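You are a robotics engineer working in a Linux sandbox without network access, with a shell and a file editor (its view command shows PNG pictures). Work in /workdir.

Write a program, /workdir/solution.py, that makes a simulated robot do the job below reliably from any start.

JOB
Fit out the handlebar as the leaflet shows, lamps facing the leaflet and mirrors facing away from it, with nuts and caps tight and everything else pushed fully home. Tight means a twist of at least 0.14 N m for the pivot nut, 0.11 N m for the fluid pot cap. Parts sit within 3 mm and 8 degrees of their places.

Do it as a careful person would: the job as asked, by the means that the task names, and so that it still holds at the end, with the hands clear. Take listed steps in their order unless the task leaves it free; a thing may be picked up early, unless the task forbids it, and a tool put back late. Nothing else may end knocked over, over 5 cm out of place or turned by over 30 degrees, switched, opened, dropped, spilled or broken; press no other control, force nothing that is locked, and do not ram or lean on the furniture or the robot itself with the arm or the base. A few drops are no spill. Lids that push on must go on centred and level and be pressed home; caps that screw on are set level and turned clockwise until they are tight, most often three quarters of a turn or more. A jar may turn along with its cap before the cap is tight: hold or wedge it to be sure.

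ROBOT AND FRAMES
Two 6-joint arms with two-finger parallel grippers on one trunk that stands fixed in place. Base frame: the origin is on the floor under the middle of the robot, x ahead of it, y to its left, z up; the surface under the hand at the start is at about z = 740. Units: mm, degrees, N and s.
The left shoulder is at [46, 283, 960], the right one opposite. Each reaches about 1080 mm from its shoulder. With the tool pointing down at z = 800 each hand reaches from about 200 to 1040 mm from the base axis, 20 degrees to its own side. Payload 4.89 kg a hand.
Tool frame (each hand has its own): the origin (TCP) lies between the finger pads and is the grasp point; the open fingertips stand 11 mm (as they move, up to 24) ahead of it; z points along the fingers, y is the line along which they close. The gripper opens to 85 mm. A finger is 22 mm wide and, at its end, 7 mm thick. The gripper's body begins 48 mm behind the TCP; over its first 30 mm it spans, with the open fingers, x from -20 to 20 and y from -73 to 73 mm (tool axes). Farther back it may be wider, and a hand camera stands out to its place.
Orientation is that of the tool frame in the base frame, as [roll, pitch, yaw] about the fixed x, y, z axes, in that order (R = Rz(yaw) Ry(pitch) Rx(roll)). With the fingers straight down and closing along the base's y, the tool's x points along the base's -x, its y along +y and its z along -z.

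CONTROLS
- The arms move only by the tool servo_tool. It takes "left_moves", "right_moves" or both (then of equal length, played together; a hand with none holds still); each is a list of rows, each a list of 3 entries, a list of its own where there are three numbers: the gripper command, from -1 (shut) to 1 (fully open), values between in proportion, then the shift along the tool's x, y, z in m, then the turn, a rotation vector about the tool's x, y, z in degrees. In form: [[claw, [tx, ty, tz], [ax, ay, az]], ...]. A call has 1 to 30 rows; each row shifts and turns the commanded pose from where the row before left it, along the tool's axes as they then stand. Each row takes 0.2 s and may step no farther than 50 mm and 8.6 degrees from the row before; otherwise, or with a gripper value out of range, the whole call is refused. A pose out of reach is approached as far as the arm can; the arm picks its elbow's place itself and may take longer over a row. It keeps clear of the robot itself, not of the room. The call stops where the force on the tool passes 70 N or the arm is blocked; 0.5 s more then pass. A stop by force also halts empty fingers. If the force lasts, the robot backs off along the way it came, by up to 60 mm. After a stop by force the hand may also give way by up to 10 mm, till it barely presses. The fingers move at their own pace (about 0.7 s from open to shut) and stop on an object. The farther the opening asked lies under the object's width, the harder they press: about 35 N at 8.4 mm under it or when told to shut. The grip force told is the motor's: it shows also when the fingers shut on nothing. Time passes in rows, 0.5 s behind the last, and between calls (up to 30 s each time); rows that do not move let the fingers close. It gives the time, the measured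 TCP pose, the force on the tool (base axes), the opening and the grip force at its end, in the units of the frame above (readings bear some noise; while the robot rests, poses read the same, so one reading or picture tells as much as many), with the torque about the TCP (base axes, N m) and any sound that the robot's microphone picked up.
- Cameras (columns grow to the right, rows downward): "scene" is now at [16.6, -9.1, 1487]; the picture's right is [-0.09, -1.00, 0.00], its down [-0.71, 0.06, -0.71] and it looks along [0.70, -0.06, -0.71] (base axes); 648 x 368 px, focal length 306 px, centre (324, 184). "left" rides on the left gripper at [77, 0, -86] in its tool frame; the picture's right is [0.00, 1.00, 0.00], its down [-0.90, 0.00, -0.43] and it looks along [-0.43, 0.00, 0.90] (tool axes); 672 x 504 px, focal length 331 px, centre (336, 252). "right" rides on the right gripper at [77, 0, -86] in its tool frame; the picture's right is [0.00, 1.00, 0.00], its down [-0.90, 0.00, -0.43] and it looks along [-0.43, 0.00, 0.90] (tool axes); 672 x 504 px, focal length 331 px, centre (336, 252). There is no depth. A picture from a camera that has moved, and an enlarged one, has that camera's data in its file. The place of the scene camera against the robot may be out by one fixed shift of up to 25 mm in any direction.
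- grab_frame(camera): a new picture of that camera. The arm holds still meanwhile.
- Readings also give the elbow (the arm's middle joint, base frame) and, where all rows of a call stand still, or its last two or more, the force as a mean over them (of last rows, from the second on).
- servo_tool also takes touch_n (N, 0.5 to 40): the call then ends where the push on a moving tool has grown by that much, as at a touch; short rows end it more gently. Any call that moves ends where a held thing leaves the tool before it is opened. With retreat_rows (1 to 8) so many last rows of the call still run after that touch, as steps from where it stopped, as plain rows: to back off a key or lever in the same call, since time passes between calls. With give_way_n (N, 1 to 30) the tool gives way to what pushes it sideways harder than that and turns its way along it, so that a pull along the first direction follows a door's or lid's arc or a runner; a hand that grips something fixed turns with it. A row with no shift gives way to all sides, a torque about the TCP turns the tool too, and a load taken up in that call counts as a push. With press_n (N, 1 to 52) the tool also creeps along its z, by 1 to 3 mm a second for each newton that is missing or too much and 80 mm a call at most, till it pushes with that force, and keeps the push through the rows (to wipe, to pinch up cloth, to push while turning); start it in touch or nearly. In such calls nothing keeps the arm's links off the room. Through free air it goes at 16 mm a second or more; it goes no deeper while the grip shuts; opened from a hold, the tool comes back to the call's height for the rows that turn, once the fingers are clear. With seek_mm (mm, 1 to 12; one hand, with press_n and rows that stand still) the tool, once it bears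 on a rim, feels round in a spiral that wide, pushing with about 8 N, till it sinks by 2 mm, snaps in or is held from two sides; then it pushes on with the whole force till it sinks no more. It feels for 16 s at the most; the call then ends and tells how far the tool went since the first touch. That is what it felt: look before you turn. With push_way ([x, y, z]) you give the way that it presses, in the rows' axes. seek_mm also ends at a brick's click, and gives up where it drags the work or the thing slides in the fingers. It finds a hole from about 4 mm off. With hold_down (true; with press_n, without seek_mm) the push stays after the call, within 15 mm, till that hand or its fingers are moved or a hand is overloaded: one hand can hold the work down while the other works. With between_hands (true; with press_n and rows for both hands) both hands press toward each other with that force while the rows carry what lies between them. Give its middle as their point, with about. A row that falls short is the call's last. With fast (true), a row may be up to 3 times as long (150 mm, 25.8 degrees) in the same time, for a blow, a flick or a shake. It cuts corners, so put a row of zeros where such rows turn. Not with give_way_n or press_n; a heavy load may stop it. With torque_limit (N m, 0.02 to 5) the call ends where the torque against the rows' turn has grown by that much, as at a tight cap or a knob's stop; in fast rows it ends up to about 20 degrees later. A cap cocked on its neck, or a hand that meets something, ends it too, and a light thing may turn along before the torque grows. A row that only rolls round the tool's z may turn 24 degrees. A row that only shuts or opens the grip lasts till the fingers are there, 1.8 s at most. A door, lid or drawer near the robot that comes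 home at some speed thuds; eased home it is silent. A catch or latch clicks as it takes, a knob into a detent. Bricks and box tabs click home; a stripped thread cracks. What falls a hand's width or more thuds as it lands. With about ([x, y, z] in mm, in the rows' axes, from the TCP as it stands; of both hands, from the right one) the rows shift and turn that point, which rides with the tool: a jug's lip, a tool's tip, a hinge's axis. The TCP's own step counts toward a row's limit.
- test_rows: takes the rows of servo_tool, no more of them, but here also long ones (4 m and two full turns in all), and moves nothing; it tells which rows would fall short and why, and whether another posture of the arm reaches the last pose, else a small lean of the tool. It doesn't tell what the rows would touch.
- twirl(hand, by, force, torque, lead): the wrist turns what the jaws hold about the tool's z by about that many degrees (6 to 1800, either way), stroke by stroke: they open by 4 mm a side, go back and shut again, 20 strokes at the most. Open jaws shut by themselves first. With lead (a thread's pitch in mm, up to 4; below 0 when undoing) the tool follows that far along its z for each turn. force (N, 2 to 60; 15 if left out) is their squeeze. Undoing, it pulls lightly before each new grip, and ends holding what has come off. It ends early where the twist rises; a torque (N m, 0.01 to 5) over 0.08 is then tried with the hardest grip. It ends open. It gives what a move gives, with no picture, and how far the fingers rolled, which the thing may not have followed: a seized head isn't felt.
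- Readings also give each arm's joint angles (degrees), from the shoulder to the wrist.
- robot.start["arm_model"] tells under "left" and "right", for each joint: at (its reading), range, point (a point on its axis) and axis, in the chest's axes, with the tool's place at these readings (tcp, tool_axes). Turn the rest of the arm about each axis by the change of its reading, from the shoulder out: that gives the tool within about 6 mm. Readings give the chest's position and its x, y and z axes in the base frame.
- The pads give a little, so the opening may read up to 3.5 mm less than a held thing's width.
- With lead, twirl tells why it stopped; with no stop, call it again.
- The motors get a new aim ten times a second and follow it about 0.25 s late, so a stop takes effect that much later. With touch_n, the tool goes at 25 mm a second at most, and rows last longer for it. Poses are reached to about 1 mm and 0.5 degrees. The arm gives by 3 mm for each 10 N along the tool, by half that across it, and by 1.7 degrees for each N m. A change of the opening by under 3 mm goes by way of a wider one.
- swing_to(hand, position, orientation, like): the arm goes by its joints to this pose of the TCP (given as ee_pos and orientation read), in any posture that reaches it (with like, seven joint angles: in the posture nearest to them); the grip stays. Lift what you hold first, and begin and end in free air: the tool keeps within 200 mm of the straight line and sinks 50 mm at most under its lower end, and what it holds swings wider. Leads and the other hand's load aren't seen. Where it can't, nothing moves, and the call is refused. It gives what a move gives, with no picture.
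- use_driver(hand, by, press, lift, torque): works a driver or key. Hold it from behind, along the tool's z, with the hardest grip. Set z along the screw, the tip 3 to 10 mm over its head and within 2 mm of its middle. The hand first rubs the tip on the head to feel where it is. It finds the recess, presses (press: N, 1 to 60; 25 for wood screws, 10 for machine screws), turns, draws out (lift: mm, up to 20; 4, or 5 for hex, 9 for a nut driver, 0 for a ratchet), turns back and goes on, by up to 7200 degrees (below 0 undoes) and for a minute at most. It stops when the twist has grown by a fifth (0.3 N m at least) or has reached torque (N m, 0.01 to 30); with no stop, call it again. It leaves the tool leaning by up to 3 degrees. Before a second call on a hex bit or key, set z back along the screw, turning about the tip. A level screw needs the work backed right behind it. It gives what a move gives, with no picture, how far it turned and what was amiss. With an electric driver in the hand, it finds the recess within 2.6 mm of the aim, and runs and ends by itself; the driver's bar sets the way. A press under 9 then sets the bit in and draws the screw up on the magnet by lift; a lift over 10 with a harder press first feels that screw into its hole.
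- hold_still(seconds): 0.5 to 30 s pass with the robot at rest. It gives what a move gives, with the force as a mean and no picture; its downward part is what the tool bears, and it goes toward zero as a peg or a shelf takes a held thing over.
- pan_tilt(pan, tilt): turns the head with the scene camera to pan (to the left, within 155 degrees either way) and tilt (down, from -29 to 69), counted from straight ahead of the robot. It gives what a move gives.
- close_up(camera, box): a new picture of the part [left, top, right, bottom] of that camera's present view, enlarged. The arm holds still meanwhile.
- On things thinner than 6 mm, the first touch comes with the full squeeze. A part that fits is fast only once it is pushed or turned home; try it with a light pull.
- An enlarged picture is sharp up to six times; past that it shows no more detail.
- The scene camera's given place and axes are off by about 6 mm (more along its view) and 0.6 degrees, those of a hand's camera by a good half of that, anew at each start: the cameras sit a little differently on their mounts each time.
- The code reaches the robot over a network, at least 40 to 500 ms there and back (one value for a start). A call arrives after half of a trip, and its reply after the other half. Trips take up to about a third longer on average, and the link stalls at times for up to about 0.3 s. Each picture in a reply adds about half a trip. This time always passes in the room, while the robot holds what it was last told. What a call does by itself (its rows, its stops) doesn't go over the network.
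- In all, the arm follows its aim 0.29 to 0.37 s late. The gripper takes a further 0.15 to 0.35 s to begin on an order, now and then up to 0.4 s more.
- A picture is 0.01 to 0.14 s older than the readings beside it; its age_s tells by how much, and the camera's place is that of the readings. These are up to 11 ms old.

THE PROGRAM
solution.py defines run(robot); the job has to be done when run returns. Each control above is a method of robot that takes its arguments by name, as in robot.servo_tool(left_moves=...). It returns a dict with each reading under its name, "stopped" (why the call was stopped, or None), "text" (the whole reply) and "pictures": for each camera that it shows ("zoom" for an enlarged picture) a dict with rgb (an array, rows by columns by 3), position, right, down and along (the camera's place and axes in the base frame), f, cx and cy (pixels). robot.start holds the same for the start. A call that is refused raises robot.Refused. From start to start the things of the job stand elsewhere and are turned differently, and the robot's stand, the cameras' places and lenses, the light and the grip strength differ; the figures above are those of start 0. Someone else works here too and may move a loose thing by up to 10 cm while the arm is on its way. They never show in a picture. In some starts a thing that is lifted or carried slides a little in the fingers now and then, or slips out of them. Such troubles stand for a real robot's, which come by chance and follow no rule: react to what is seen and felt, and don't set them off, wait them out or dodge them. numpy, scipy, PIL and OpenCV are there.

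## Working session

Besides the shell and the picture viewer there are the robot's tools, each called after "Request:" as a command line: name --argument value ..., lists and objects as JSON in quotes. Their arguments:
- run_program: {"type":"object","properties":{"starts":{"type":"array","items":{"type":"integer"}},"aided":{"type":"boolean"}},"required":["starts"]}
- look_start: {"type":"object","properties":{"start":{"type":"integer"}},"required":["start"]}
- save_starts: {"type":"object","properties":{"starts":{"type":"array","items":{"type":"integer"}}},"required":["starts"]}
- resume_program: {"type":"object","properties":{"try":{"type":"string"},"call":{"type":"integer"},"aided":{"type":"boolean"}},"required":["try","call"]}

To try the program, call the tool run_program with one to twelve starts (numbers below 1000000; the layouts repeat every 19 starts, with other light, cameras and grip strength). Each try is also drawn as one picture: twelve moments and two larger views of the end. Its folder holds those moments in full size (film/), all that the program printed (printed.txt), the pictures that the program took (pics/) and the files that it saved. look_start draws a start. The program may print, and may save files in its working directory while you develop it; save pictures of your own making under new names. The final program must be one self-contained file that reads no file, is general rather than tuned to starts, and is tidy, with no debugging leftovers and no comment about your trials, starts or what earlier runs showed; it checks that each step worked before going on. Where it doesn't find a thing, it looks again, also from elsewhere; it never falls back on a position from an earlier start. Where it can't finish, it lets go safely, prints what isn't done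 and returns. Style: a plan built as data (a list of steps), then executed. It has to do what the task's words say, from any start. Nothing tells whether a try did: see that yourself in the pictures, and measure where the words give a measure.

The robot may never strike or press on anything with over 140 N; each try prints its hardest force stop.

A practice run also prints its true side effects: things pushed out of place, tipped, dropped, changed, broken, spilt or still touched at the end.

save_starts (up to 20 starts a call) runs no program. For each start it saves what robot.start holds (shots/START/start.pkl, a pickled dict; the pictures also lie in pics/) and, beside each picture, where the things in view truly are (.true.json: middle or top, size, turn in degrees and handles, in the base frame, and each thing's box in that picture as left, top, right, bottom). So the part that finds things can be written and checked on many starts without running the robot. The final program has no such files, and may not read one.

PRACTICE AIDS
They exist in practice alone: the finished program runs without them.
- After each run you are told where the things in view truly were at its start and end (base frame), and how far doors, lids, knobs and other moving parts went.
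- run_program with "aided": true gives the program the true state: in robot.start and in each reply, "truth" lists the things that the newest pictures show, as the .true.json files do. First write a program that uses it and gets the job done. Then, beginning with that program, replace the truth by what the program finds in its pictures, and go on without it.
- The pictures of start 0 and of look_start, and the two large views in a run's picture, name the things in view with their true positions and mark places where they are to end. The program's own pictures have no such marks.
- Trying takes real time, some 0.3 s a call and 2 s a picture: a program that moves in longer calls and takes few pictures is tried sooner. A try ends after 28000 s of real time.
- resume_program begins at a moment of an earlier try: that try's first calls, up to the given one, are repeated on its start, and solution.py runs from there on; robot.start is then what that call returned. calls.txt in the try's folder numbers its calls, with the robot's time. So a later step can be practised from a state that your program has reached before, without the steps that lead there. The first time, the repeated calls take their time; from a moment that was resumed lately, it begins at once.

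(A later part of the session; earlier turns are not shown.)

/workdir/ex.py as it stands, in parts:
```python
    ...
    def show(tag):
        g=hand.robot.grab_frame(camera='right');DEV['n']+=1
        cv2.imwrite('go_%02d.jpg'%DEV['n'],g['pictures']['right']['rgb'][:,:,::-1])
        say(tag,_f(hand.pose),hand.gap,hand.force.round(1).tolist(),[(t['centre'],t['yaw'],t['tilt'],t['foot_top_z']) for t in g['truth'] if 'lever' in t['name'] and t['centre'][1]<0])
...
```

Request:
run_program --starts '[10,22,23,25,26,28]' --aided true

```text
start 10: the program ran to its end; ended at 1670 s after 624 calls; force stops 0; side effects: none; picture: runs/024_start10/film.png
truly, at the start (base frame, mm): ribbed grip middle [579.0, 258.0, 764.0], turned 180.0 degrees; brake lever middle [660.0, 148.0, 755.0], turned 90.0 degrees; ribbed grip middle [579.0, -338.0, 764.0], turned 0.0 degrees; brake lever middle [630.0, -237.0, 748.0], turned -90.0 degrees; bar-end weight middle [580.0, 376.0, 764.0], turned -180.0 degrees; yellow-button switch pod middle [542.0, 116.0, 764.0], turned 178.0 degrees; bar-end weight middle [580.0, -456.0, 764.0], turned 0.0 degrees; red-button switch pod middle [564.0, -201.0, 766.0], turned -7.0 degrees; handlebar mirror middle [846.0, 340.0, 836.0], turned -90.0 degrees; pivot nut middle [604.0, 59.0, 750.0], turned -109.0 degrees; fluid pot cap middle [638.0, -17.0, 747.0], turned -83.0 degrees; indicator lamp middle [659.0, 388.0, 770.0], turned -90.0 degrees; handlebar mirror middle [846.0, -420.0, 836.0], turned -90.0 degrees; pivot nut middle [645.0, -102.0, 750.0], turned -86.0 degrees; fluid pot cap middle [549.0, -114.0, 747.0], turned -76.0 degrees; indicator lamp middle [659.0, -468.0, 770.0], turned -90.0 degrees
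truly, at the end (base frame, mm): ribbed grip middle [740.0, 189.0, 839.0], turned 180.0 degrees; brake lever middle [783.0, 171.0, 798.0], turned 115.0 degrees; ribbed grip middle [740.0, -280.0, 839.0], turned 0.0 degrees; brake lever middle [630.0, -237.0, 748.0], turned -90.0 degrees; bar-end weight middle [740.0, 264.0, 840.0], turned -180.0 degrees; bar-end weight middle [740.0, -344.0, 840.0], turned 0.0 degrees; red-button switch pod middle [738.0, -206.0, 844.0], turned 0.0 degrees; handlebar mirror middle [741.0, 88.0, 945.0], turned -90.0 degrees; pivot nut middle [796.0, 88.0, 861.0], turned 56.0 degrees; fluid pot cap middle [740.0, 40.0, 879.0], turned 31.0 degrees; indicator lamp middle [799.0, 32.0, 851.0], turned -89.0 degrees; handlebar mirror middle [741.0, -168.0, 945.0], turned -90.0 degrees; pivot nut middle [796.0, -168.0, 861.0], turned 76.0 degrees; fluid pot cap middle [740.0, -120.0, 879.0], turned 120.0 degrees; indicator lamp middle [799.0, -112.0, 850.0], turned -90.0 degrees; blue key middle [618.0, -76.0, 744.0], turned 180.0 degrees
                                                                                                                                                                                                                                                                                                                                                                                                                                                                                                                                                                                                                                                                                                                                                                                                                                                                                                                                                                                                                                                                                                                                                                                                                                                                                                                                                                    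                                                                                                                                                                                                                                                                                                                                                                                                                                                                                                                                                                                                                                                                                                                                                                                                                                                                                                                                                                                                                                                                                   
['left switch pod FAILED', 'left lever FAILED', 'right lever FAILED', 'key FAILED', 'left cap ok', 'right cap ok', 'left indicator FAILED']

start 22: the program ran to its end; ended at 4345 s after 1423 calls; force stops 0; side effects: hb plug r on the floor; picture: runs/024_start22/film.png
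truly, at the start (base frame, mm): ribbed grip middle [579.0, 258.0, 764.0], turned 180.0 degrees; brake lever middle [660.0, 148.0, 755.0], turned 90.0 degrees; ribbed grip middle [579.0, -338.0, 764.0], turned 0.0 degrees; brake lever middle [651.0, -228.0, 755.0], turned -94.0 degrees; bar-end weight middle [580.0, 376.0, 764.0], turned -180.0 degrees; yellow-button switch pod middle [566.0, 124.0, 764.0], turned 176.0 degrees; bar-end weight middle [580.0, -456.0, 764.0], turned 0.0 degrees; red-button switch pod middle [553.0, -200.0, 766.0], turned -6.0 degrees; handlebar mirror middle [846.0, 340.0, 836.0], turned -90.0 degrees; pivot nut middle [572.0, 61.0, 750.0], turned -105.0 degrees; fluid pot cap middle [575.0, 13.0, 747.0], turned -96.0 degrees; indicator lamp middle [659.0, 388.0, 770.0], turned -90.0 degrees; handlebar mirror middle [846.0, -420.0, 836.0], turned -90.0 degrees; pivot nut middle [650.0, -45.0, 750.0], turned -79.0 degrees; fluid pot cap middle [585.0, -94.0, 747.0], turned -100.0 degrees; indicator lamp middle [659.0, -468.0, 770.0], turned -90.0 degrees
truly, at the end (base frame, mm): ribbed grip middle [740.0, 201.0, 839.0], turned -180.0 degrees; brake lever middle [804.0, 163.0, 748.0], turned 157.0 degrees; ribbed grip middle [740.0, -281.0, 839.0], turned 0.0 degrees; brake lever middle [801.0, -240.0, 835.0], turned -91.0 degrees; bar-end weight middle [664.0, 341.0, 759.0], turned -170.0 degrees; yellow-button switch pod middle [738.0, 126.0, 842.0], turned 180.0 degrees; red-button switch pod middle [739.0, -206.0, 844.0], turned 0.0 degrees; handlebar mirror middle [958.0, 343.0, 750.0], turned -85.0 degrees; pivot nut middle [796.0, 88.0, 861.0], turned 53.0 degrees; fluid pot cap middle [740.0, 40.0, 879.0], turned 59.0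 degrees; indicator lamp middle [799.0, 32.0, 850.0], turned -90.0 degrees; handlebar mirror middle [741.0, -168.0, 945.0], turned -91.0 degrees; pivot nut middle [781.0, -155.0, 750.0], turned 145.0 degrees; fluid pot cap middle [740.0, -120.0, 879.0], turned 3.0 degrees; indicator lamp middle [799.0, -112.0, 850.0], turned -90.0 degrees; blue key middle [688.0, -40.0, 837.0], turned -90.0 degrees
                                                                                                                                                                                                                                                                                                                                                                                                                                                                                                                                                                                                                                                                                                                                                                                                                                                                                                                                                                                                                                                                                                                                                                                                                                                                                                                                                                                                                                                                                                                                                                                                                                                                                                                                                                                                                                                                                                                                                                                                                                                                              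                                                                                                                                                                                                                                                                                                                                                                                        
['right weight FAILED', 'left weight FAILED', 'left lever FAILED', 'right nut FAILED', 'right cap ok', 'left mirror FAILED']

start 23: the program ran to its end; ended at 2925 s after 975 calls; force stops 0; side effects: none; picture: runs/024_start23/film.png
truly, at the start (base frame, mm): ribbed grip middle [579.0, 258.0, 764.0], turned 180.0 degrees; brake lever middle [660.0, 148.0, 755.0], turned 90.0 degrees; ribbed grip middle [579.0, -338.0, 764.0], turned 0.0 degrees; brake lever middle [652.0, -228.0, 755.0], turned -92.0 degrees; bar-end weight middle [580.0, 376.0, 764.0], turned -180.0 degrees; yellow-button switch pod middle [580.0, 147.0, 764.0], turned -167.0 degrees; bar-end weight middle [580.0, -456.0, 764.0], turned 0.0 degrees; red-button switch pod middle [545.0, -201.0, 766.0], turned -4.0 degrees; handlebar mirror middle [846.0, 340.0, 836.0], turned -90.0 degrees; pivot nut middle [653.0, -64.0, 750.0], turned -107.0 degrees; fluid pot cap middle [560.0, 12.0, 747.0], turned -65.0 degrees; indicator lamp middle [659.0, 388.0, 770.0], turned -90.0 degrees; handlebar mirror middle [846.0, -420.0, 836.0], turned -90.0 degrees; pivot nut middle [595.0, -155.0, 750.0], turned -100.0 degrees; fluid pot cap middle [549.0, -136.0, 747.0], turned -81.0 degrees; indicator lamp middle [659.0, -468.0, 770.0], turned -90.0 degrees
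truly, at the end (base frame, mm): ribbed grip middle [740.0, 200.0, 839.0], turned 0.0 degrees; brake lever middle [651.0, 147.0, 752.0], turned 78.0 degrees; ribbed grip middle [740.0, -280.0, 839.0], turned 0.0 degrees; brake lever middle [665.0, -219.0, 754.0], turned -93.0 degrees; bar-end weight middle [924.0, 607.0, 756.0], turned -132.0 degrees; yellow-button switch pod middle [738.0, 126.0, 842.0], turned -180.0 degrees; bar-end weight middle [740.0, -344.0, 840.0], turned 0.0 degrees; red-button switch pod middle [739.0, -206.0, 844.0], turned 0.0 degrees; handlebar mirror middle [768.0, 55.0, 833.0], turned 74.0 degrees; pivot nut middle [796.0, 88.0, 861.0], turned -65.0 degrees; fluid pot cap middle [740.0, 40.0, 879.0], turned 91.0 degrees; indicator lamp middle [799.0, 32.0, 850.0], turned -90.0 degrees; handlebar mirror middle [741.0, -168.0, 945.0], turned -90.0 degrees; fluid pot cap middle [740.0, -120.0, 879.0], turned 109.0 degrees; indicator lamp middle [799.0, -112.0, 850.0], turned -90.0 degrees; blue key middle [688.0, -40.0, 837.0], turned 91.0 degrees
                                                                                                                                                                                                                                                                                                                                                                                                                                                                                                                                                                                                                                                                                                                                                                                                                                                                                                                                                                                                                                                                                                                                                                                                                                                                                                                                                        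                                                                                                                                                                                                                                                                                                                                                                                                                                                                                                                                                                                                                                                                                                                                                                                                                                                                                                                                                                                                                                                                                                          
['left grip ok', 'left weight FAILED', 'left lever FAILED', 'right lever FAILED', 'key ok', 'headlamp ok', 'left mirror FAILED']

start 25: the program ran to its end; ended at 2207 s after 841 calls; force stops 0; side effects: hb plug r on the floor; picture: runs/024_start25/film.png
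truly, at the start (base frame, mm): ribbed grip middle [579.0, 258.0, 764.0], turned 180.0 degrees; brake lever middle [660.0, 148.0, 755.0], turned 90.0 degrees; ribbed grip middle [579.0, -338.0, 764.0], turned 0.0 degrees; brake lever middle [651.0, -228.0, 755.0], turned -94.0 degrees; bar-end weight middle [580.0, 376.0, 764.0], turned -180.0 degrees; yellow-button switch pod middle [584.0, 117.0, 764.0], turned -153.0 degrees; bar-end weight middle [580.0, -456.0, 764.0], turned 0.0 degrees; red-button switch pod middle [560.0, -222.0, 766.0], turned 5.0 degrees; handlebar mirror middle [846.0, 340.0, 836.0], turned -90.0 degrees; pivot nut middle [647.0, -3.0, 750.0], turned -98.0 degrees; fluid pot cap middle [575.0, 42.0, 747.0], turned -113.0 degrees; indicator lamp middle [659.0, 388.0, 770.0], turned -90.0 degrees; handlebar mirror middle [846.0, -420.0, 836.0], turned -90.0 degrees; pivot nut middle [550.0, -165.0, 750.0], turned -120.0 degrees; fluid pot cap middle [558.0, -118.0, 747.0], turned -91.0 degrees; indicator lamp middle [659.0, -468.0, 770.0], turned -90.0 degrees
truly, at the end (base frame, mm): ribbed grip middle [740.0, 185.0, 839.0], turned 180.0 degrees; brake lever middle [661.0, 141.0, 755.0], turned 92.0 degrees; ribbed grip middle [617.0, -345.0, 757.0], turned -1.0 degrees; brake lever middle [655.0, -228.0, 755.0], turned -91.0 degrees; bar-end weight middle [740.0, 264.0, 840.0], turned -180.0 degrees; yellow-button switch pod middle [575.0, -225.0, 756.0], turned 180.0 degrees; red-button switch pod middle [739.0, -206.0, 844.0], turned 0.0 degrees; handlebar mirror middle [741.0, 88.0, 945.0], turned -90.0 degrees; fluid pot cap middle [740.0, 40.0, 879.0], turned 1.0 degrees; indicator lamp middle [799.0, 32.0, 850.0], turned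 -90.0 degrees; handlebar mirror middle [741.0, -168.0, 945.0], turned -90.0 degrees; pivot nut middle [796.0, -168.0, 861.0], turned 37.0 degrees; fluid pot cap middle [740.0, -120.0, 879.0], turned 64.0 degrees; indicator lamp middle [799.0, -112.0, 850.0], turned -90.0 degrees; blue key middle [615.0, 3.0, 744.0], turned 180.0 degrees; headlamp middle [800.0, -40.0, 862.0], turned -90.0 degrees
                                                                                                                                                                                                                                                                                                                                                                                                                                                                                                                                                                                                                                                                                                                                                                                                                                                                                                                                                                                                                                                                                                                                                                                                                                                                                                                                                                                                                                                                                                                                                                                                                                                                                                                                                                                                                                                                                                                                                                                                                                                                               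                                                                                                                                                                                                                                                                                                                                              
['right switch pod ok', 'left switch pod FAILED', 'right grip FAILED', 'right weight FAILED', 'left lever FAILED', 'right lever FAILED', 'key FAILED', 'left cap ok']

start 26: the program ran to its end; ended at 2969 s after 840 calls; force stops 0; side effects: hb lever r was dropped, not set down; hb display was dropped, not set down; hb pod r was dropped, not set down; hb mirror r was dropped, not set down; picture: runs/024_start26/film.png
truly, at the start (base frame, mm): ribbed grip middle [579.0, 258.0, 764.0], turned 180.0 degrees; brake lever middle [660.0, 148.0, 755.0], turned 90.0 degrees; ribbed grip middle [579.0, -338.0, 764.0], turned 0.0 degrees; brake lever middle [651.0, -228.0, 755.0], turned -94.0 degrees; bar-end weight middle [580.0, 376.0, 764.0], turned -180.0 degrees; yellow-button switch pod middle [564.0, 115.0, 764.0], turned 163.0 degrees; bar-end weight middle [580.0, -456.0, 764.0], turned 0.0 degrees; red-button switch pod middle [552.0, -212.0, 766.0], turned 9.0 degrees; handlebar mirror middle [846.0, 340.0, 836.0], turned -90.0 degrees; pivot nut middle [638.0, 21.0, 750.0], turned -117.0 degrees; fluid pot cap middle [640.0, -79.0, 747.0], turned -78.0 degrees; indicator lamp middle [659.0, 388.0, 770.0], turned -90.0 degrees; handlebar mirror middle [846.0, -420.0, 836.0], turned -90.0 degrees; pivot nut middle [554.0, -151.0, 750.0], turned -120.0 degrees; fluid pot cap middle [641.0, -30.0, 747.0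], turned -90.0 degrees; indicator lamp middle [659.0, -468.0, 770.0], turned -90.0 degrees
truly, at the end (base frame, mm): ribbed grip middle [740.0, 201.0, 839.0], turned -180.0 degrees; brake lever middle [801.0, 160.0, 835.0], turned 91.0 degrees; ribbed grip middle [740.0, -262.0, 839.0], turned 0.0 degrees; brake lever middle [654.0, -210.0, 755.0], turned -98.0 degrees; bar-end weight middle [740.0, 264.0, 840.0], turned 180.0 degrees; yellow-button switch pod middle [738.0, 126.0, 842.0], turned -180.0 degrees; bar-end weight middle [740.0, -344.0, 840.0], turned 0.0 degrees; red-button switch pod middle [886.0, -225.0, 763.0], turned 167.0 degrees; handlebar mirror middle [741.0, 88.0, 945.0], turned -90.0 degrees; pivot nut middle [796.0, 88.0, 861.0], turned 45.0 degrees; fluid pot cap middle [740.0, -120.0, 879.0], turned 112.0 degrees; indicator lamp middle [799.0, 32.0, 850.0], turned -90.0 degrees; handlebar mirror middle [909.0, -411.0, 761.0], turned -77.0 degrees; pivot nut middle [796.0, -168.0, 861.0], turned 43.0 degrees; fluid pot cap middle [740.0, 40.0, 879.0], turned -17.0 degrees; indicator lamp middle [799.0, -112.0, 850.0], turned -90.0 degrees
                                                                                                                                                                                                                                                                                                                                                                                                                                                                                                                                                                                                                                                                                                                                                                                                                                                                                                                                                                                                                                                                                                                                                                                                                                                     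                                                                                                                                                                                                                                                                                                                                                                                                                                                                                                                                                                                                                                                                                                                                                                                                                                                                                                                                                                                                                                                                                                                                                                                                                
['right switch pod FAILED', 'right lever FAILED', 'key FAILED', 'display FAILED', 'left indicator ok', 'right mirror FAILED']

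start 28: the program ran to its end; ended at 1583 s after 665 calls; force stops 0; side effects: none; picture: runs/024_start28/film.png
truly, at the start (base frame, mm): ribbed grip middle [579.0, 258.0, 764.0], turned 180.0 degrees; brake lever middle [658.0, 147.0, 755.0], turned 90.0 degrees; ribbed grip middle [579.0, -338.0, 764.0], turned 0.0 degrees; brake lever middle [651.0, -228.0, 755.0], turned -94.0 degrees; bar-end weight middle [580.0, 376.0, 764.0], turned -180.0 degrees; yellow-button switch pod middle [549.0, 134.0, 764.0], turned 177.0 degrees; bar-end weight middle [580.0, -456.0, 764.0], turned 0.0 degrees; red-button switch pod middle [580.0, -231.0, 766.0], turned -8.0 degrees; handlebar mirror middle [846.0, 340.0, 836.0], turned -90.0 degrees; pivot nut middle [533.0, -10.0, 750.0], turned -112.0 degrees; fluid pot cap middle [571.0, 55.0, 747.0], turned -63.0 degrees; indicator lamp middle [659.0, 388.0, 770.0], turned -90.0 degrees; handlebar mirror middle [846.0, -420.0, 836.0], turned -90.0 degrees; pivot nut middle [544.0, -152.0, 750.0], turned -77.0 degrees; fluid pot cap middle [642.0, -107.0, 747.0], turned -68.0 degrees; indicator lamp middle [659.0, -468.0, 770.0], turned -90.0 degrees
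truly, at the end (base frame, mm): ribbed grip middle [1174.0, 145.0, 757.0], turned 1.0 degrees; brake lever middle [800.0, 160.0, 835.0], turned 91.0 degrees; ribbed grip middle [617.0, -352.0, 758.0], turned -2.0 degrees; brake lever middle [801.0, -240.0, 835.0], turned -90.0 degrees; bar-end weight middle [740.0, 264.0, 840.0], turned 0.0 degrees; yellow-button switch pod middle [738.0, 126.0, 842.0], turned -180.0 degrees; bar-end weight middle [740.0, -344.0, 840.0], turned 0.0 degrees; red-button switch pod middle [739.0, -206.0, 844.0], turned 0.0 degrees; handlebar mirror middle [741.0, 88.0, 945.0], turned -91.0 degrees; pivot nut middle [796.0, 88.0, 861.0], turned 54.0 degrees; fluid pot cap middle [740.0, 40.0, 879.0], turned 93.0 degrees; indicator lamp middle [799.0, 32.0, 850.0], turned -90.0 degrees; handlebar mirror middle [741.0, -168.0, 945.0], turned -90.0 degrees; pivot nut middle [796.0, -168.0, 861.0], turned 176.0 degrees; fluid pot cap middle [740.0, -120.0, 880.0], turned -68.0 degrees; indicator lamp middle [799.0, -112.0, 850.0], turned -90.0 degrees
                                                                                                                                                                                                                                                                                                                                                                                                                                                                                                                                                                                                                                                                                                                                                                                                                                                                                                                                                                                                                                                                                                                                                                                                                                                                                                                                                      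                                                                                                                                                                                                                                                                                                                                                                                                                                                                                                                                                                                                                                                                                                                                                                                                                                                                                                                                                                                                                                                                                                                          
['left grip FAILED', 'right grip FAILED', 'left weight ok', 'right nut ok', 'right cap FAILED', 'headlamp FAILED']
```

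```bash
cd /workdir; cat > show.sh <<'E'
#!/bin/bash
# show.sh run 'PART NAME' [max lines]
awk -v p="$2" '$0 ~ "^ *[0-9]+ [A-Z ]+ real [0-9]+$" {on = index($0, " " p " real") > 0} on' runs/$1/printed.txt | grep -v "missed by\|^ *$" | cut -c1-${4:-150} | head -${3:-40}
E
chmod +x show.sh; ./show.sh 024_start10 'RIGHT LEVER' 30;  ./show.sh 024_start23 'LEFT LEVER' 30; for s in 10 22 23 25 26 28; do echo == $s; grep "^[a-z].*: \|^FAILED" runs/024_start$s/printed.txt | cut -c1-110 | uniq -c; done
```

```text
 515 RIGHT LEVER real 1022
 515    SEARCH right lever
 583    inspected #80 [-109.0, -189.0, -92.0] -> [-102.8, -124.5, -90.1] [3.8, -89.9, -4.2] down [-1.0, -0.09, -0.0] cpu 13
right lever: the arm fell short of its aim
right lever: the arm fell short of its aim
right lever: the arm fell short of its aim
right lever: the arm fell short of its aim
right lever: the arm fell short of its aim
right lever: the arm fell short of its aim
right lever: the arm fell short of its aim
right lever: the arm fell short of its aim
right lever: the arm fell short of its aim
right lever: the arm fell short of its aim
right lever: the arm fell short of its aim
right lever: the arm fell short of its aim
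FAILED right lever the right lever would not go on
 834 LEFT LEVER real 1197
 841    #146 sight true [651.0, 147.0, 752.0] 78.0 176 minus est [-9.5, -0.6, -3.4]
 841    SEARCH left lever
 870    inspected #153 [-91.0, 181.0, -85.0] -> [-109.8, 117.5, -99.4] [6.4, 12.6, -12.1] down [0.23, -0.09, -0.97] cpu 13
 891    #154 sight true [651.0, 147.0, 752.0] 78.0 176 minus est [-0.4, 0.5, -0.1]
 891    sighted left [-108.8, 116.8, -99.4] [6.3, 12.6, -11.6] grasp cost 80.0 tilt 14 twist 101
left lever: the hand met something on the way to it
left lever: the fingers cannot get at it
left lever: the fingers cannot get at it
left lever: the fingers cannot get at it
left lever: the fingers cannot get at it
left lever: the fingers cannot get at it
left lever: the fingers cannot get at it
left lever: the fingers cannot get at it
left lever: the fingers cannot get at it
left lever: the fingers cannot get at it
left lever: the fingers cannot get at it
left lever: the fingers cannot get at it
FAILED left lever the left lever would not go on
== 10
      1 left switch pod: dropped
     11 left switch pod: the fingers cannot get at it
      1 FAILED left switch pod the left switch pod would not go on
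      1 left lever: dropped
     11 left lever: the fingers cannot get at it
      1 FAILED left lever the left lever would not go on
     12 right lever: the arm fell short of its aim
      1 FAILED right lever the right lever would not go on
      1 key: dropped
      1 key: stopped in row 8 (left hand): the held thing left the tool; the commanded pose is now the measured one
      8 key: the arm fell short of its aim
      1 FAILED key the key would not go on
      1 left cap: dropped
      1 right cap: dropped
      1 right cap: the hand met something on the way to it
      1 left indicator: dropped
      1 left indicator: it is not between the fingers
     10 left indicator: the fingers cannot get at it
      1 FAILED left indicator the left indicator would not go on
== 22
      1 right weight: dropped
     11 right weight: it is not to be seen
      1 FAILED right weight the right weight would not go on
      1 left weight: dropped
      2 left weight: it does not sit in the fingers as it should
      1 left weight: its place cannot be made out
      2 left weight: it does not sit in the fingers as it should
      1 left weight: it is not to be seen
      5 left weight: it does not sit in the fingers as it should
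      1 FAILED left weight the left weight would not go on
      1 left lever: dropped
      1 left lever: it is not between the fingers
     10 left lever: the fingers cannot get at it
      1 FAILED left lever the left lever would not go on
      1 right nut: dropped
     11 right nut: the fingers cannot get at it
      1 FAILED right nut the right nut would not go on
      1 right cap: dropped
      1 left mirror: dropped
     11 left mirror: it is not to be seen
      1 FAILED left mirror the left mirror would not go on
== 23
      1 left grip: dropped
      1 left grip: the hand met something on the way to it
      1 left grip: it is not between the fingers
      1 left grip: the hand met something on the way to it
      1 left grip: it is not between the fingers
      1 left weight: dropped
      1 left weight: it is not between the fingers
     10 left weight: it is not to be seen
      1 FAILED left weight the left weight would not go on
      1 left lever: the hand met something on the way to it
     11 left lever: the fingers cannot get at it
      1 FAILED left lever the left lever would not go on
      1 right lever: dropped
     11 right lever: the fingers cannot get at it
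      1 FAILED right lever the right lever would not go on
      1 key: dropped
      1 right cap: the hand met something on the way to it
      1 headlamp: dropped
      1 left mirror: dropped
     11 left mirror: it is not to be seen
      1 FAILED left mirror the left mirror would not go on
== 25
      1 right switch pod: dropped
      1 right switch pod: it stops 27 mm short of its home
      1 right switch pod: it stops 26 mm short of its home
      1 left switch pod: dropped
     10 left switch pod: the arm fell short of its aim
      1 FAILED left switch pod the left switch pod would not go on
      1 right grip: dropped
     11 right grip: the fingers cannot get at it
      1 FAILED right grip the right grip would not go on
      1 right weight: dropped
      1 right weight: it is not between the fingers
     10 right weight: it is not to be seen
      1 FAILED right weight the right weight would not go on
      1 left lever: stopped in row 9 (left hand): the held thing left the tool; the commanded pose is now the measured
     11 left lever: the fingers cannot get at it
      1 FAILED left lever the left lever would not go on
     12 right lever: the fingers cannot get at it
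      1 FAILED right lever the right lever would not go on
      1 key: dropped
      7 key: the arm fell short of its aim
      1 FAILED key the key would not go on
      1 left cap: dropped
      1 left cap: the hand met something on the way to it
== 26
      1 right switch pod: dropped
     11 right switch pod: the fingers cannot get at it
      1 FAILED right switch pod the right switch pod would not go on
      1 right lever: dropped
     11 right lever: the fingers cannot get at it
      1 FAILED right lever the right lever would not go on
      1 key: dropped
      2 key: it is not to be seen
      9 key: the fingers cannot get at it
      1 FAILED key the key would not go on
      1 display: dropped
     11 display: the fingers cannot get at it
      1 FAILED display the display would not go on
      1 left indicator: dropped
      1 left indicator: it is not between the fingers
      1 right mirror: dropped
     11 right mirror: it is not to be seen
      1 FAILED right mirror the right mirror would not go on
== 28
      1 left grip: dropped
      1 left grip: it is not to be seen
     10 left grip: the fingers cannot get at it
      1 FAILED left grip the left grip would not go on
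      1 right grip: dropped
     11 right grip: the fingers cannot get at it
      1 FAILED right grip the right grip would not go on
      1 left weight: dropped
      1 right nut: dropped
      1 right cap: dropped
      1 right cap: it is not to be seen
     10 right cap: the fingers cannot get at it
      1 FAILED right cap the right cap would not go on
      1 right indicator: the hand met something on the way to it
      1 headlamp: dropped
      8 headlamp: the arm fell short of its aim
      1 FAILED headlamp the headlamp would not go on
```

```bash
cd /workdir; ./show.sh 024_start25 'LEFT LEVER' 14 220; ./show.sh 024_start25 'RIGHT LEVER' 3; ./show.sh 024_start10 'KEY' 32 200; ./show.sh 024_start25 'KEY' 26;  ./show.sh 024_start28 'HEADLAMP' 22; ./show.sh 024_start25 'LEFT SWITCH POD' 14; grep -h "SLID" runs/024*/printed.txt | wc -l
```

```text
1112 LEFT LEVER real 1646
1116    #167 sight true [660.0, 148.0, 755.0] 90.0 180 minus est [-0.4, 0.6, -0.1]
1116    sighted left [-83.5, 115.2, -91.0] [0.0, 0.0, -0.4] grasp cost 0.0 tilt 0 twist 90
1124    #168 note_looks true [661.0, 148.0, 755.0] 91.0 180 minus est [-0.0, 0.7, 0.6]
1124    looks 0.68 [0.2, -0.5, -0.4] [-1.7, -0.7, -0.4]
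1127    STOP stopped in row 9 (left hand): the held thing left the tool; the commanded pose is now the measured one [-83.3, 114.9, 7.0] [127.4, 126.3, -0.4] 0.1
left lever: stopped in row 9 (left hand): the held thing left the tool; the commanded pose is now the measured one
1131    SEARCH left lever
1164    inspected #175 [-80.0, 172.0, -85.0] -> [-81.7, 107.7, -91.4] [0.4, 10.8, 1.5] down [0.19, -0.01, -0.98] cpu 15
left lever: the fingers cannot get at it
left lever: the fingers cannot get at it
left lever: the fingers cannot get at it
left lever: the fingers cannot get at it
left lever: the fingers cannot get at it
1164 RIGHT LEVER real 1847
1206    #176 sight true [655.0, -228.0, 755.0] -91.0 0 minus est [3.7, -0.1, -0.2]
1206    SEARCH right lever
 756 KEY real 1369
 760    #87 sight true [580.0, -40.0, 769.0] -90.0 0 minus est [0.3, -0.4, -0.7]
 760    sighted left [-159.5, -0.1, -94.0] [0.0, 0.0, 0.1] grasp cost 0.0 tilt 0 twist 89
 767    #88 note_looks true [580.0, -40.0, 769.0] -90.0 0 minus est [-0.5, -0.1, -0.7]
 767    looks 0.53 [0.2, -0.1, -0.8] [-0.1, 0.1, 0.0]
 770    picked gap 7.7
 773    heard thud
 773    DROPPED at [-77.0, -1.0, 27.0]
key: dropped
 778    SEARCH key
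 796    inspected #95 [-71.0, 5.0, -96.0] -> [-104.9, -0.0, -93.8] [-0.8, 92.6, 2.0] down [1.0, -0.01, 0.04] cpu 4
 806    #96 sight true [659.0, -39.0, 744.0] -89.0 90 minus est [0.7, 0.2, -1.3]
 806    sighted left [-105.2, 0.4, -93.8] [-0.8, 92.6, 2.1] grasp cost 240.0 tilt 27 twist -1
 813    #97 note_looks true [659.0, -37.0, 744.0] -88.0 90 minus est [1.1, 0.3, -1.3]
 813    looks 0.45 [-0.2, 0.2, -0.1] [-0.1, 0.6, -0.4]
 816    picked gap 24.9
 816    SET DOWN None
 821    #98 measure_hold true [633.0, -79.0, 766.0] -120.0 87 minus est [0.5, -0.3, -1.7]
 828    laid [-128.1, -27.3, -94.5] [23.6, 87.6, -23.5] down [1.0, -0.0, -0.0]
 828    SEARCH key
 846    inspected #105 [-101.0, -42.0, -96.0] -> [-128.1, -26.3, -95.5] [24.1, 87.6, -24.1] down [1.0, -0.0, -0.0] cpu 4
 856    #106 sight true [633.0, -79.0, 744.0] -120.0 90 minus est [1.2, -0.8, -0.7]
 856    sighted left [-128.1, -26.7, -95.5] [23.3, 87.8, -23.3] grasp cost 225.0 tilt 15 twist 29
 863    #107 note_looks true [633.0, -78.0, 744.0] -120.0 90 minus est [0.9, 0.2, -0.6]
 863    looks 0.82 [-0.1, 0.3, 0.2] [-0.2, 0.5, 0.3]
 866    picked gap 24.9
 866    SET DOWN None
 869    heard thud
 869    STOP stopped in row 8 (left hand): the held thing left the tool; the commanded pose is now the measured one [-118.5, -42.6, 38.7] [78.4, 146.7, -9.9] 0.0
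key: stopped in row 8 (left hand): the held thing left the tool; the commanded pose is now the measured one
 873    SEARCH key
 891    inspected #114 [-123.0, -25.0, -96.0] -> [-151.2, -12.0, -95.7] [19.8, 88.4, -19.8] down [1.0, -0.0, -0.0] cpu 3
1371 KEY real 2258
1375    sighted left [-159.8, 0.4, -94.0] [0.0, 0.0, -2.8] grasp cost 0.0 tilt 0 twist 92
1382    looks 0.55 [-0.1, -0.4, -0.6] [0.1, -0.1, -0.1]
1385    picked gap 8.3
1388    heard thud
1388    DROPPED at [-75.0, 1.0, 26.0]
key: dropped
1392    SEARCH key
1410    inspected #198 [-67.0, 5.0, -96.0] -> [-98.1, 15.6, -97.1] [11.5, 77.8, -16.1] down [0.98, 0.02, -0.2] cpu 4
1420    sighted left [-97.7, 15.5, -97.1] [12.0, 77.7, -16.7] grasp cost 210.0 tilt 11 twist 18
1428    looks 0.48 [-0.4, 0.3, 0.0] [0.2, -0.1, 0.4]
1430    picked gap 24.8
1430    SET DOWN None
1459    laid [-130.6, 31.9, -82.3] [24.2, 87.2, -24.2] down [1.0, -0.0, -0.01]
1459    SEARCH key
1476    inspected #208 [-112.0, 19.0, -96.0] -> [-138.5, 35.1, -95.5] [23.8, 87.7, -23.8] down [1.0, -0.0, -0.0] cpu 4
1486    sighted left [-138.0, 35.3, -95.5] [24.2, 87.6, -24.2] grasp cost 162.0 tilt 0 twist 30
1493    looks 0.63 [0.3, -0.3, 0.2] [-0.1, 0.4, -0.1]
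1496    picked gap 24.6
1496    SET DOWN None
1506    laid [-154.2, 35.1, -95.3] [-0.2, 90.0, -0.1] down [1.0, 0.0, -0.0]
1506    SEARCH key
1522    inspected #218 [-124.0, 36.0, -96.0] -> [-154.4, 35.3, -96.1] [0.1, 90.0, -0.1] down [1.0, -0.0, -0.0] cpu 3
1531    sighted left [-154.2, 35.1, -96.1] [-0.3, 90.0, 0.3] grasp cost 162.0 tilt 0 twist 0
1538    looks 0.69 [0.0, -0.1, 0.5] [-0.3, 0.1, -0.2]
1541    picked gap 25.3
1206 HEADLAMP real 1820
1211    sighted left [-81.9, 338.4, -94.0] [0.0, 0.0, 0.4] grasp cost 0.0 tilt 0 twist 89
1218    looks 0.81 [1.0, -0.4, -0.2] [0.3, -1.1, -0.6]
1221    picked gap 39.4
1224    heard thud
1224    DROPPED at [-36.0, 227.0, 74.0]
headlamp: dropped
1228    SEARCH headlamp
1250    inspected #209 [-142.0, 291.0, -78.0] -> [-103.8, 263.9, -86.1] [-66.9, -37.6, 37.8] down [-0.12, 0.96, -0.26] cpu 12
1268    sighted left [-104.3, 263.5, -86.1] [-67.1, -37.2, 37.3] grasp cost 62.0 tilt 45 twist 43
1276    looks 0.76 [0.6, -0.0, -0.0] [-0.1, -0.4, -1.2]
1278    picked gap 39.0
headlamp: the arm fell short of its aim
headlamp: the arm fell short of its aim
1287    SET DOWN [-104.3, 263.5, -86.1] [-67.1, -37.2, 37.3]
1299    laid [-104.3, 262.4, -86.0] [-67.2, -37.1, 37.1] down [-0.12, 0.96, -0.26]
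1299    SEARCH headlamp
1319    inspected #219 [-142.0, 295.0, -84.0] -> [-103.6, 262.5, -86.3] [-67.2, -37.1, 37.1] down [-0.12, 0.96, -0.26] cpu 13
1339    sighted left [-104.4, 262.2, -86.3] [-67.3, -36.8, 36.7] grasp cost 62.0 tilt 45 twist 44
1346    looks 0.78 [0.6, -0.2, -0.3] [0.1, -0.4, -1.0]
1349    picked gap 39.3
headlamp: the arm fell short of its aim
 366 LEFT SWITCH POD real 567
 375    #42 sight true [584.0, 117.0, 764.0] -153.0 90 minus est [0.7, 0.6, -0.5]
 375    sighted left [-154.4, 157.6, -78.0] [0.0, 0.0, 27.1] grasp cost 0.0 tilt 0 twist 62
 382    #43 note_looks true [584.0, 117.0, 764.0] -153.0 90 minus est [-0.1, 0.3, -0.5]
 382    looks 0.92 [0.1, 0.4, 0.0] [-1.0, 0.2, 0.3]
 385    picked gap 48.0
 388    heard thud
 388    DROPPED at [-122.0, 192.0, 70.0]
left switch pod: dropped
 393    SEARCH left switch pod
 416    inspected #50 [-205.0, 10.0, -84.0] -> [-204.3, 14.6, -74.3] [175.8, -38.3, 0.3] down [-0.0, 0.0, 1.0] cpu 15
 441    #51 sight true [534.0, -25.0, 764.0] 156.0 90 minus est [0.1, 0.0, 0.6]
 441    sighted left [-204.2, 15.0, -74.3] [175.8, -38.4, 0.3] grasp cost 200.0 tilt 60 twist 114
 449    #52 note_looks true [534.0, -25.0, 764.0] 156.0 90 minus est [-0.8, 0.0, 0.5]
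4
```

```bash
cd /workdir; for s in 10 22 23 25 26 28; do echo == $s; awk '/^ *[0-9]+ [A-Z ]+ real [0-9]+$/ {name=$0; n=0; d=0} /DROPPED/ {d=1; printf "%s %s\n", name, $0} /inspected/ && d && n<1 {n++; print}' runs/024_start$s/printed.txt | sed 's/  */ /g; s/real [0-9]*//' | cut -c1-150; done; cat kin.py | head -50
```

```text
== 10
 152 LEFT SWITCH POD  175 DROPPED at [-141.0, 205.0, 69.0]
 202 inspected #28 [-40.0, -18.0, -74.0] -> None down cpu 7
 462 LEFT LEVER  481 DROPPED at [55.0, 130.0, 42.0]
 515 inspected #73 [64.0, 193.0, -92.0] -> [47.4, 244.5, -67.7] [126.1, 13.3, -110.2] down [0.99, -0.05, 0.13] cpu 10
 756 KEY  773 DROPPED at [-77.0, -1.0, 27.0]
 796 inspected #95 [-71.0, 5.0, -96.0] -> [-104.9, -0.0, -93.8] [-0.8, 92.6, 2.0] down [1.0, -0.01, 0.04] cpu 4
 961 LEFT CAP  978 DROPPED at [-100.0, 24.0, 32.0]
1001 inspected #133 [-100.0, 30.0, -93.0] -> [-100.1, 30.6, -99.9] [0.0, 0.0, 90.2] down [-0.0, -0.0, -1.0] cpu 8
1061 RIGHT CAP  1086 DROPPED at [-46.0, -77.0, 57.0]
1110 inspected #145 [-189.0, -79.0, -93.0] -> [-194.0, -76.9, -86.8] [-1.8, 180.0, 0.0] down [0.0, -0.0, 1.0] cpu 8
1368 LEFT INDICATOR  1394 DROPPED at [58.0, 71.0, 14.0]
1443 inspected #187 [82.0, 47.0, -61.0] -> None down cpu 2
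== 22
 290 RIGHT WEIGHT  309 DROPPED at [-1.0, -325.0, 42.0]
 761 LEFT WEIGHT  785 DROPPED at [-40.0, 348.0, 41.0]
 808 inspected #130 [-78.0, 380.0, -79.0] -> [-78.0, 380.6, -74.8] [-90.0, 0.4, -0.4] down [-0.0, 1.0, -0.0] cpu 6
1745 LEFT LEVER  1764 DROPPED at [56.0, 129.0, 30.0]
1811 inspected #336 [58.0, 193.0, -94.0] -> None down cpu 13
2087 RIGHT NUT  2107 DROPPED at [24.0, -101.0, 69.0]
2137 inspected #391 [40.0, -118.0, -90.0] -> [40.7, -115.6, -80.3] [-126.9, 127.7, 0.0] down [0.0, -0.0, 1.0] cpu 5
2307 RIGHT CAP  2331 DROPPED at [-65.0, -69.0, 74.0]
2355 inspected #410 [-111.0, -34.0, -85.0] -> [-114.2, -28.9, -84.8] [11.7, 100.0, -79.0] down [0.71, 0.71, -0.0] cpu 6
2664 LEFT MIRROR  2684 DROPPED at [61.0, 335.0, 57.0]
2795 inspected #464 [145.0, 400.0, -91.0] -> None down cpu 1
== 23
 187 LEFT GRIP  204 DROPPED at [-40.0, 354.0, 65.0]
 226 inspected #32 [-201.0, 321.0, -82.0] -> [-185.1, 320.9, -81.7] [-36.1, 34.0, 83.2] down [0.71, 0.03, -0.71] cpu 5
 434 LEFT WEIGHT  456 DROPPED at [1.0, 327.0, 12.0]
 906 RIGHT LEVER  956 DROPPED at [-64.0, -118.0, 54.0]
 993 inspected #163 [-73.0, -173.0, -90.0] -> [-77.1, -105.8, -86.3] [-0.6, 90.0, -4.4] down [1.0, 0.06, -0.0] cpu 14
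1122 KEY  1138 DROPPED at [-95.0, 1.0, 28.0]
1159 inspected #178 [-100.0, 11.0, -96.0] -> [-69.7, 13.1, -95.6] [125.3, 4.3, -125.3] down [1.0, -0.0, -0.0] cpu 3
1503 HEADLAMP  1519 DROPPED at [-79.0, 338.0, 74.0]
1545 inspected #230 [-174.0, 228.0, -75.0] -> [-183.1, 182.8, -87.5] [-17.0, -104.4, -140.2] down [-0.2, -0.94, -0.28] cpu 9
1591 LEFT MIRROR  1611 DROPPED at [3.0, 129.0, 57.0]
1719 inspected #249 [117.0, 63.0, -91.0] -> None down cpu 2
== 25
 90 RIGHT SWITCH POD  132 DROPPED at [-87.0, -258.0, 71.0]
 159 inspected #24 [-129.0, -199.0, -84.0] -> [-128.3, -197.7, -83.9] [-63.1, -78.2, 78.2] down [-0.0, 1.0, -0.0] cpu 13
 366 LEFT SWITCH POD  388 DROPPED at [-122.0, 192.0, 70.0]
 416 inspected #50 [-205.0, 10.0, -84.0] -> [-204.3, 14.6, -74.3] [175.8, -38.3, 0.3] down [-0.0, 0.0, 1.0] cpu 15
 561 RIGHT GRIP  582 DROPPED at [-140.0, -310.0, 68.0]
 606 inspected #73 [-123.0, -320.0, -82.0] -> [-123.1, -304.6, -82.5] [2.2, 45.0, -0.3] down [0.71, -0.03, -0.71] cpu 4
 606 RIGHT WEIGHT  658 DROPPED at [0.0, -325.0, -1.0]
 694 inspected #83 [-78.0, -437.0, -84.0] -> None down cpu 1
1371 KEY  1388 DROPPED at [-75.0, 1.0, 26.0]
1410 inspected #198 [-67.0, 5.0, -96.0] -> [-98.1, 15.6, -97.1] [11.5, 77.8, -16.1] down [0.98, 0.02, -0.2] cpu 4
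1633 LEFT CAP  1651 DROPPED at [-24.0, 81.0, 73.0]
1674 inspected #247 [-63.0, 73.0, -93.0] -> [-63.2, 74.1, -83.1] [5.4, 170.4, -21.8] down [0.15, 0.25, 0.96] cpu 7
== 26
 92 RIGHT SWITCH POD  135 DROPPED at [-18.0, -317.0, 70.0]
 164 inspected #24 [134.0, -190.0, -71.0] -> [145.0, -188.0, -78.0] [161.9, 78.7, -0.0] down [0.0, -0.0, 1.0] cpu 8
 393 RIGHT LEVER  417 DROPPED at [-39.0, -120.0, 53.0]
 456 inspected #57 [-87.0, -163.0, -85.0] -> [-85.6, -97.7, -91.3] [0.0, 13.9, -4.9] down [0.24, 0.01, -0.97] cpu 16
 584 KEY  602 DROPPED at [-52.0, 0.0, 28.0]
 648 inspected #77 [-45.0, 73.0, -63.0] -> None down cpu 1
 851 DISPLAY  874 DROPPED at [-58.0, -242.0, 81.0]
 927 inspected #120 [14.0, -290.0, -90.0] -> [13.4, -289.8, -66.3] [178.1, 25.9, -0.0] down [0.0, -0.0, 1.0] cpu 8
 979 LEFT INDICATOR  1006 DROPPED at [59.0, 72.0, 13.0]
1051 inspected #134 [-84.0, 148.0, -85.0] -> [-126.1, 161.4, -86.2] [117.5, -18.8, 117.5] down [-1.0, -0.0, -0.0] cpu 9
1293 RIGHT MIRROR  1318 DROPPED at [77.0, -378.0, 35.0]
1406 inspected #179 [50.0, -273.0, -91.0] -> None down cpu 2
== 28
 186 LEFT GRIP  203 DROPPED at [-0.0, 373.0, 67.0]
 225 inspected #32 [36.0, 57.0, -82.0] -> None down cpu 3
 369 RIGHT GRIP  422 DROPPED at [-80.0, -337.0, 67.0]
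 445 inspected #85 [-123.0, -328.0, -82.0] -> [-122.9, -311.6, -82.3] [2.6, 45.0, -1.3] down [0.71, -0.03, -0.71] cpu 5
 504 LEFT WEIGHT  524 DROPPED at [-99.0, 380.0, 42.0]
 545 inspected #98 [-116.0, 402.0, -79.0] -> [-114.6, 402.2, -78.4] [-90.0, -0.4, 0.4] down [-0.0, 1.0, -0.0] cpu 7
 645 RIGHT NUT  660 DROPPED at [-196.0, -111.0, 44.0]
 681 inspected #119 [-217.0, -115.0, -89.0] -> [-206.2, -113.9, -90.1] [-28.3, -88.4, 42.6] down [-0.71, 0.71, 0.0] cpu 6
 912 RIGHT CAP  935 DROPPED at [-1.0, -80.0, 74.0]
 957 inspected #151 [-53.0, -317.0, -85.0] -> None down cpu 1
1206 HEADLAMP  1224 DROPPED at [-36.0, 227.0, 74.0]
1250 inspected #209 [-142.0, 291.0, -78.0] -> [-103.8, 263.9, -86.1] [-66.9, -37.6, 37.8] down [-0.12, 0.96, -0.26] cpu 12
import numpy as np, pickle
from scipy.spatial.transform import Rotation as Rot
from scipy.optimize import least_squares
S=pickle.load(open('/workdir/shots/0/start.pkl','rb'))
J=[0,1,3,4,5,6]
def fk(hand,q,allp=False):
    m=S['arm_model'][hand]
    R=np.eye(3);t=np.zeros(3);pts=[]
    for j,a in zip(J,q):
        p=np.array(m['point'][j]);ax=np.array(m['axis'][j]);ax=ax/np.linalg.norm(ax)
        pts.append(R@p+t+[0,0,960])
        Rj=Rot.from_rotvec(ax*np.radians(a-m['at'][j])).as_matrix()
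        t=t+R@(p-Rj@p);R=R@Rj
    P=R@np.array(m['tcp'])+t+[0,0,960]
    RR=R@np.array(m['tool_axes']).T
    return (P,RR,pts) if allp else (P,RR)
def ik(hand,p,R,q0=None):
    m=S['arm_model'][hand]
    if q0 is None: q0=[0,25,75,95,90,0]
    def f(q):
        P,RR=fk(hand,q)
        return np.r_[P-p,200*Rot.from_matrix(RR@R.T).as_rotvec()]
    r=least_squares(f,q0)
    return r.x,np.linalg.norm(r.fun)
if __name__=='__main__':
    print(fk('right',[20.6, 37.2, 71.7, 116.9, 93.2, 20.5]))
    D=np.diag([-1.,1,-1])
    for p in ([790,-40,900],[830,-40,900],[830,-40,1050],[830,40,900],[830,-150,1000],[846,-420,1000],[830,100,1000],[790,-40,1150]):
        print(p,*[np.round(x,1) for x in ik('right',np.array(p),D)],*[np.round(x,1) for x in ik('left',np.array(p),D)])
```

```bash
cd /workdir; ls; wc -l src/*.py; cat build.sh; ls runs 2>/dev/null | tail -30
```

```text
ba.py
build.sh
cache11.py
cal0.pkl
calrun.py
dat0.py
data
dev.py
drops.py
ed.py
ex.py
ex2.py
explib.py
gen.py
geo.py
kin.py
lib.py
mkresume.py
mont.py
old
pics
proto_lib.py
proto_run.py
runs
shots
show.sh
solution.py
src
start0
t1.py
t_close.py
t_det.py
t_detect.py
t_grasp.py
t_hold.py
t_home.py
t_ik.py
t_leaf.py
t_lev.py
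t_meet.py
t_mem.py
t_survey.py
t_w.py
tri.py
views.txt
zoomrun.py
   66 src/a_head.py
  354 src/b_vision.py
   99 src/c_models.py
  174 src/d_parts.py
  141 src/e_hand.py
  199 src/f_grasps.py
  197 src/g_bench.py
  264 src/h_fitter.py
   30 src/i_plan.py
 1524 total
#!/bin/bash
cd /workdir
if [ "$1" = dev ]; then cat src/*.py dev.py $2 > solution.py; else cat src/*.py > solution.py; fi
python3 -c "import ast;ast.parse(open('solution.py').read())" && wc -l solution.py
009_start0
010_start0
011_start0
011_start10
011_start12
011_start17
011_start5
011_start8
012_start0
013_start0
014_start0
015_start0
016_start20
016_start27
016_start29
016_start31
017_start31
018_start29
019_start29
020_start10
022_start58
022_start59
022_start61
022_start69
024_start10
024_start22
024_start23
024_start25
024_start26
024_start28
```

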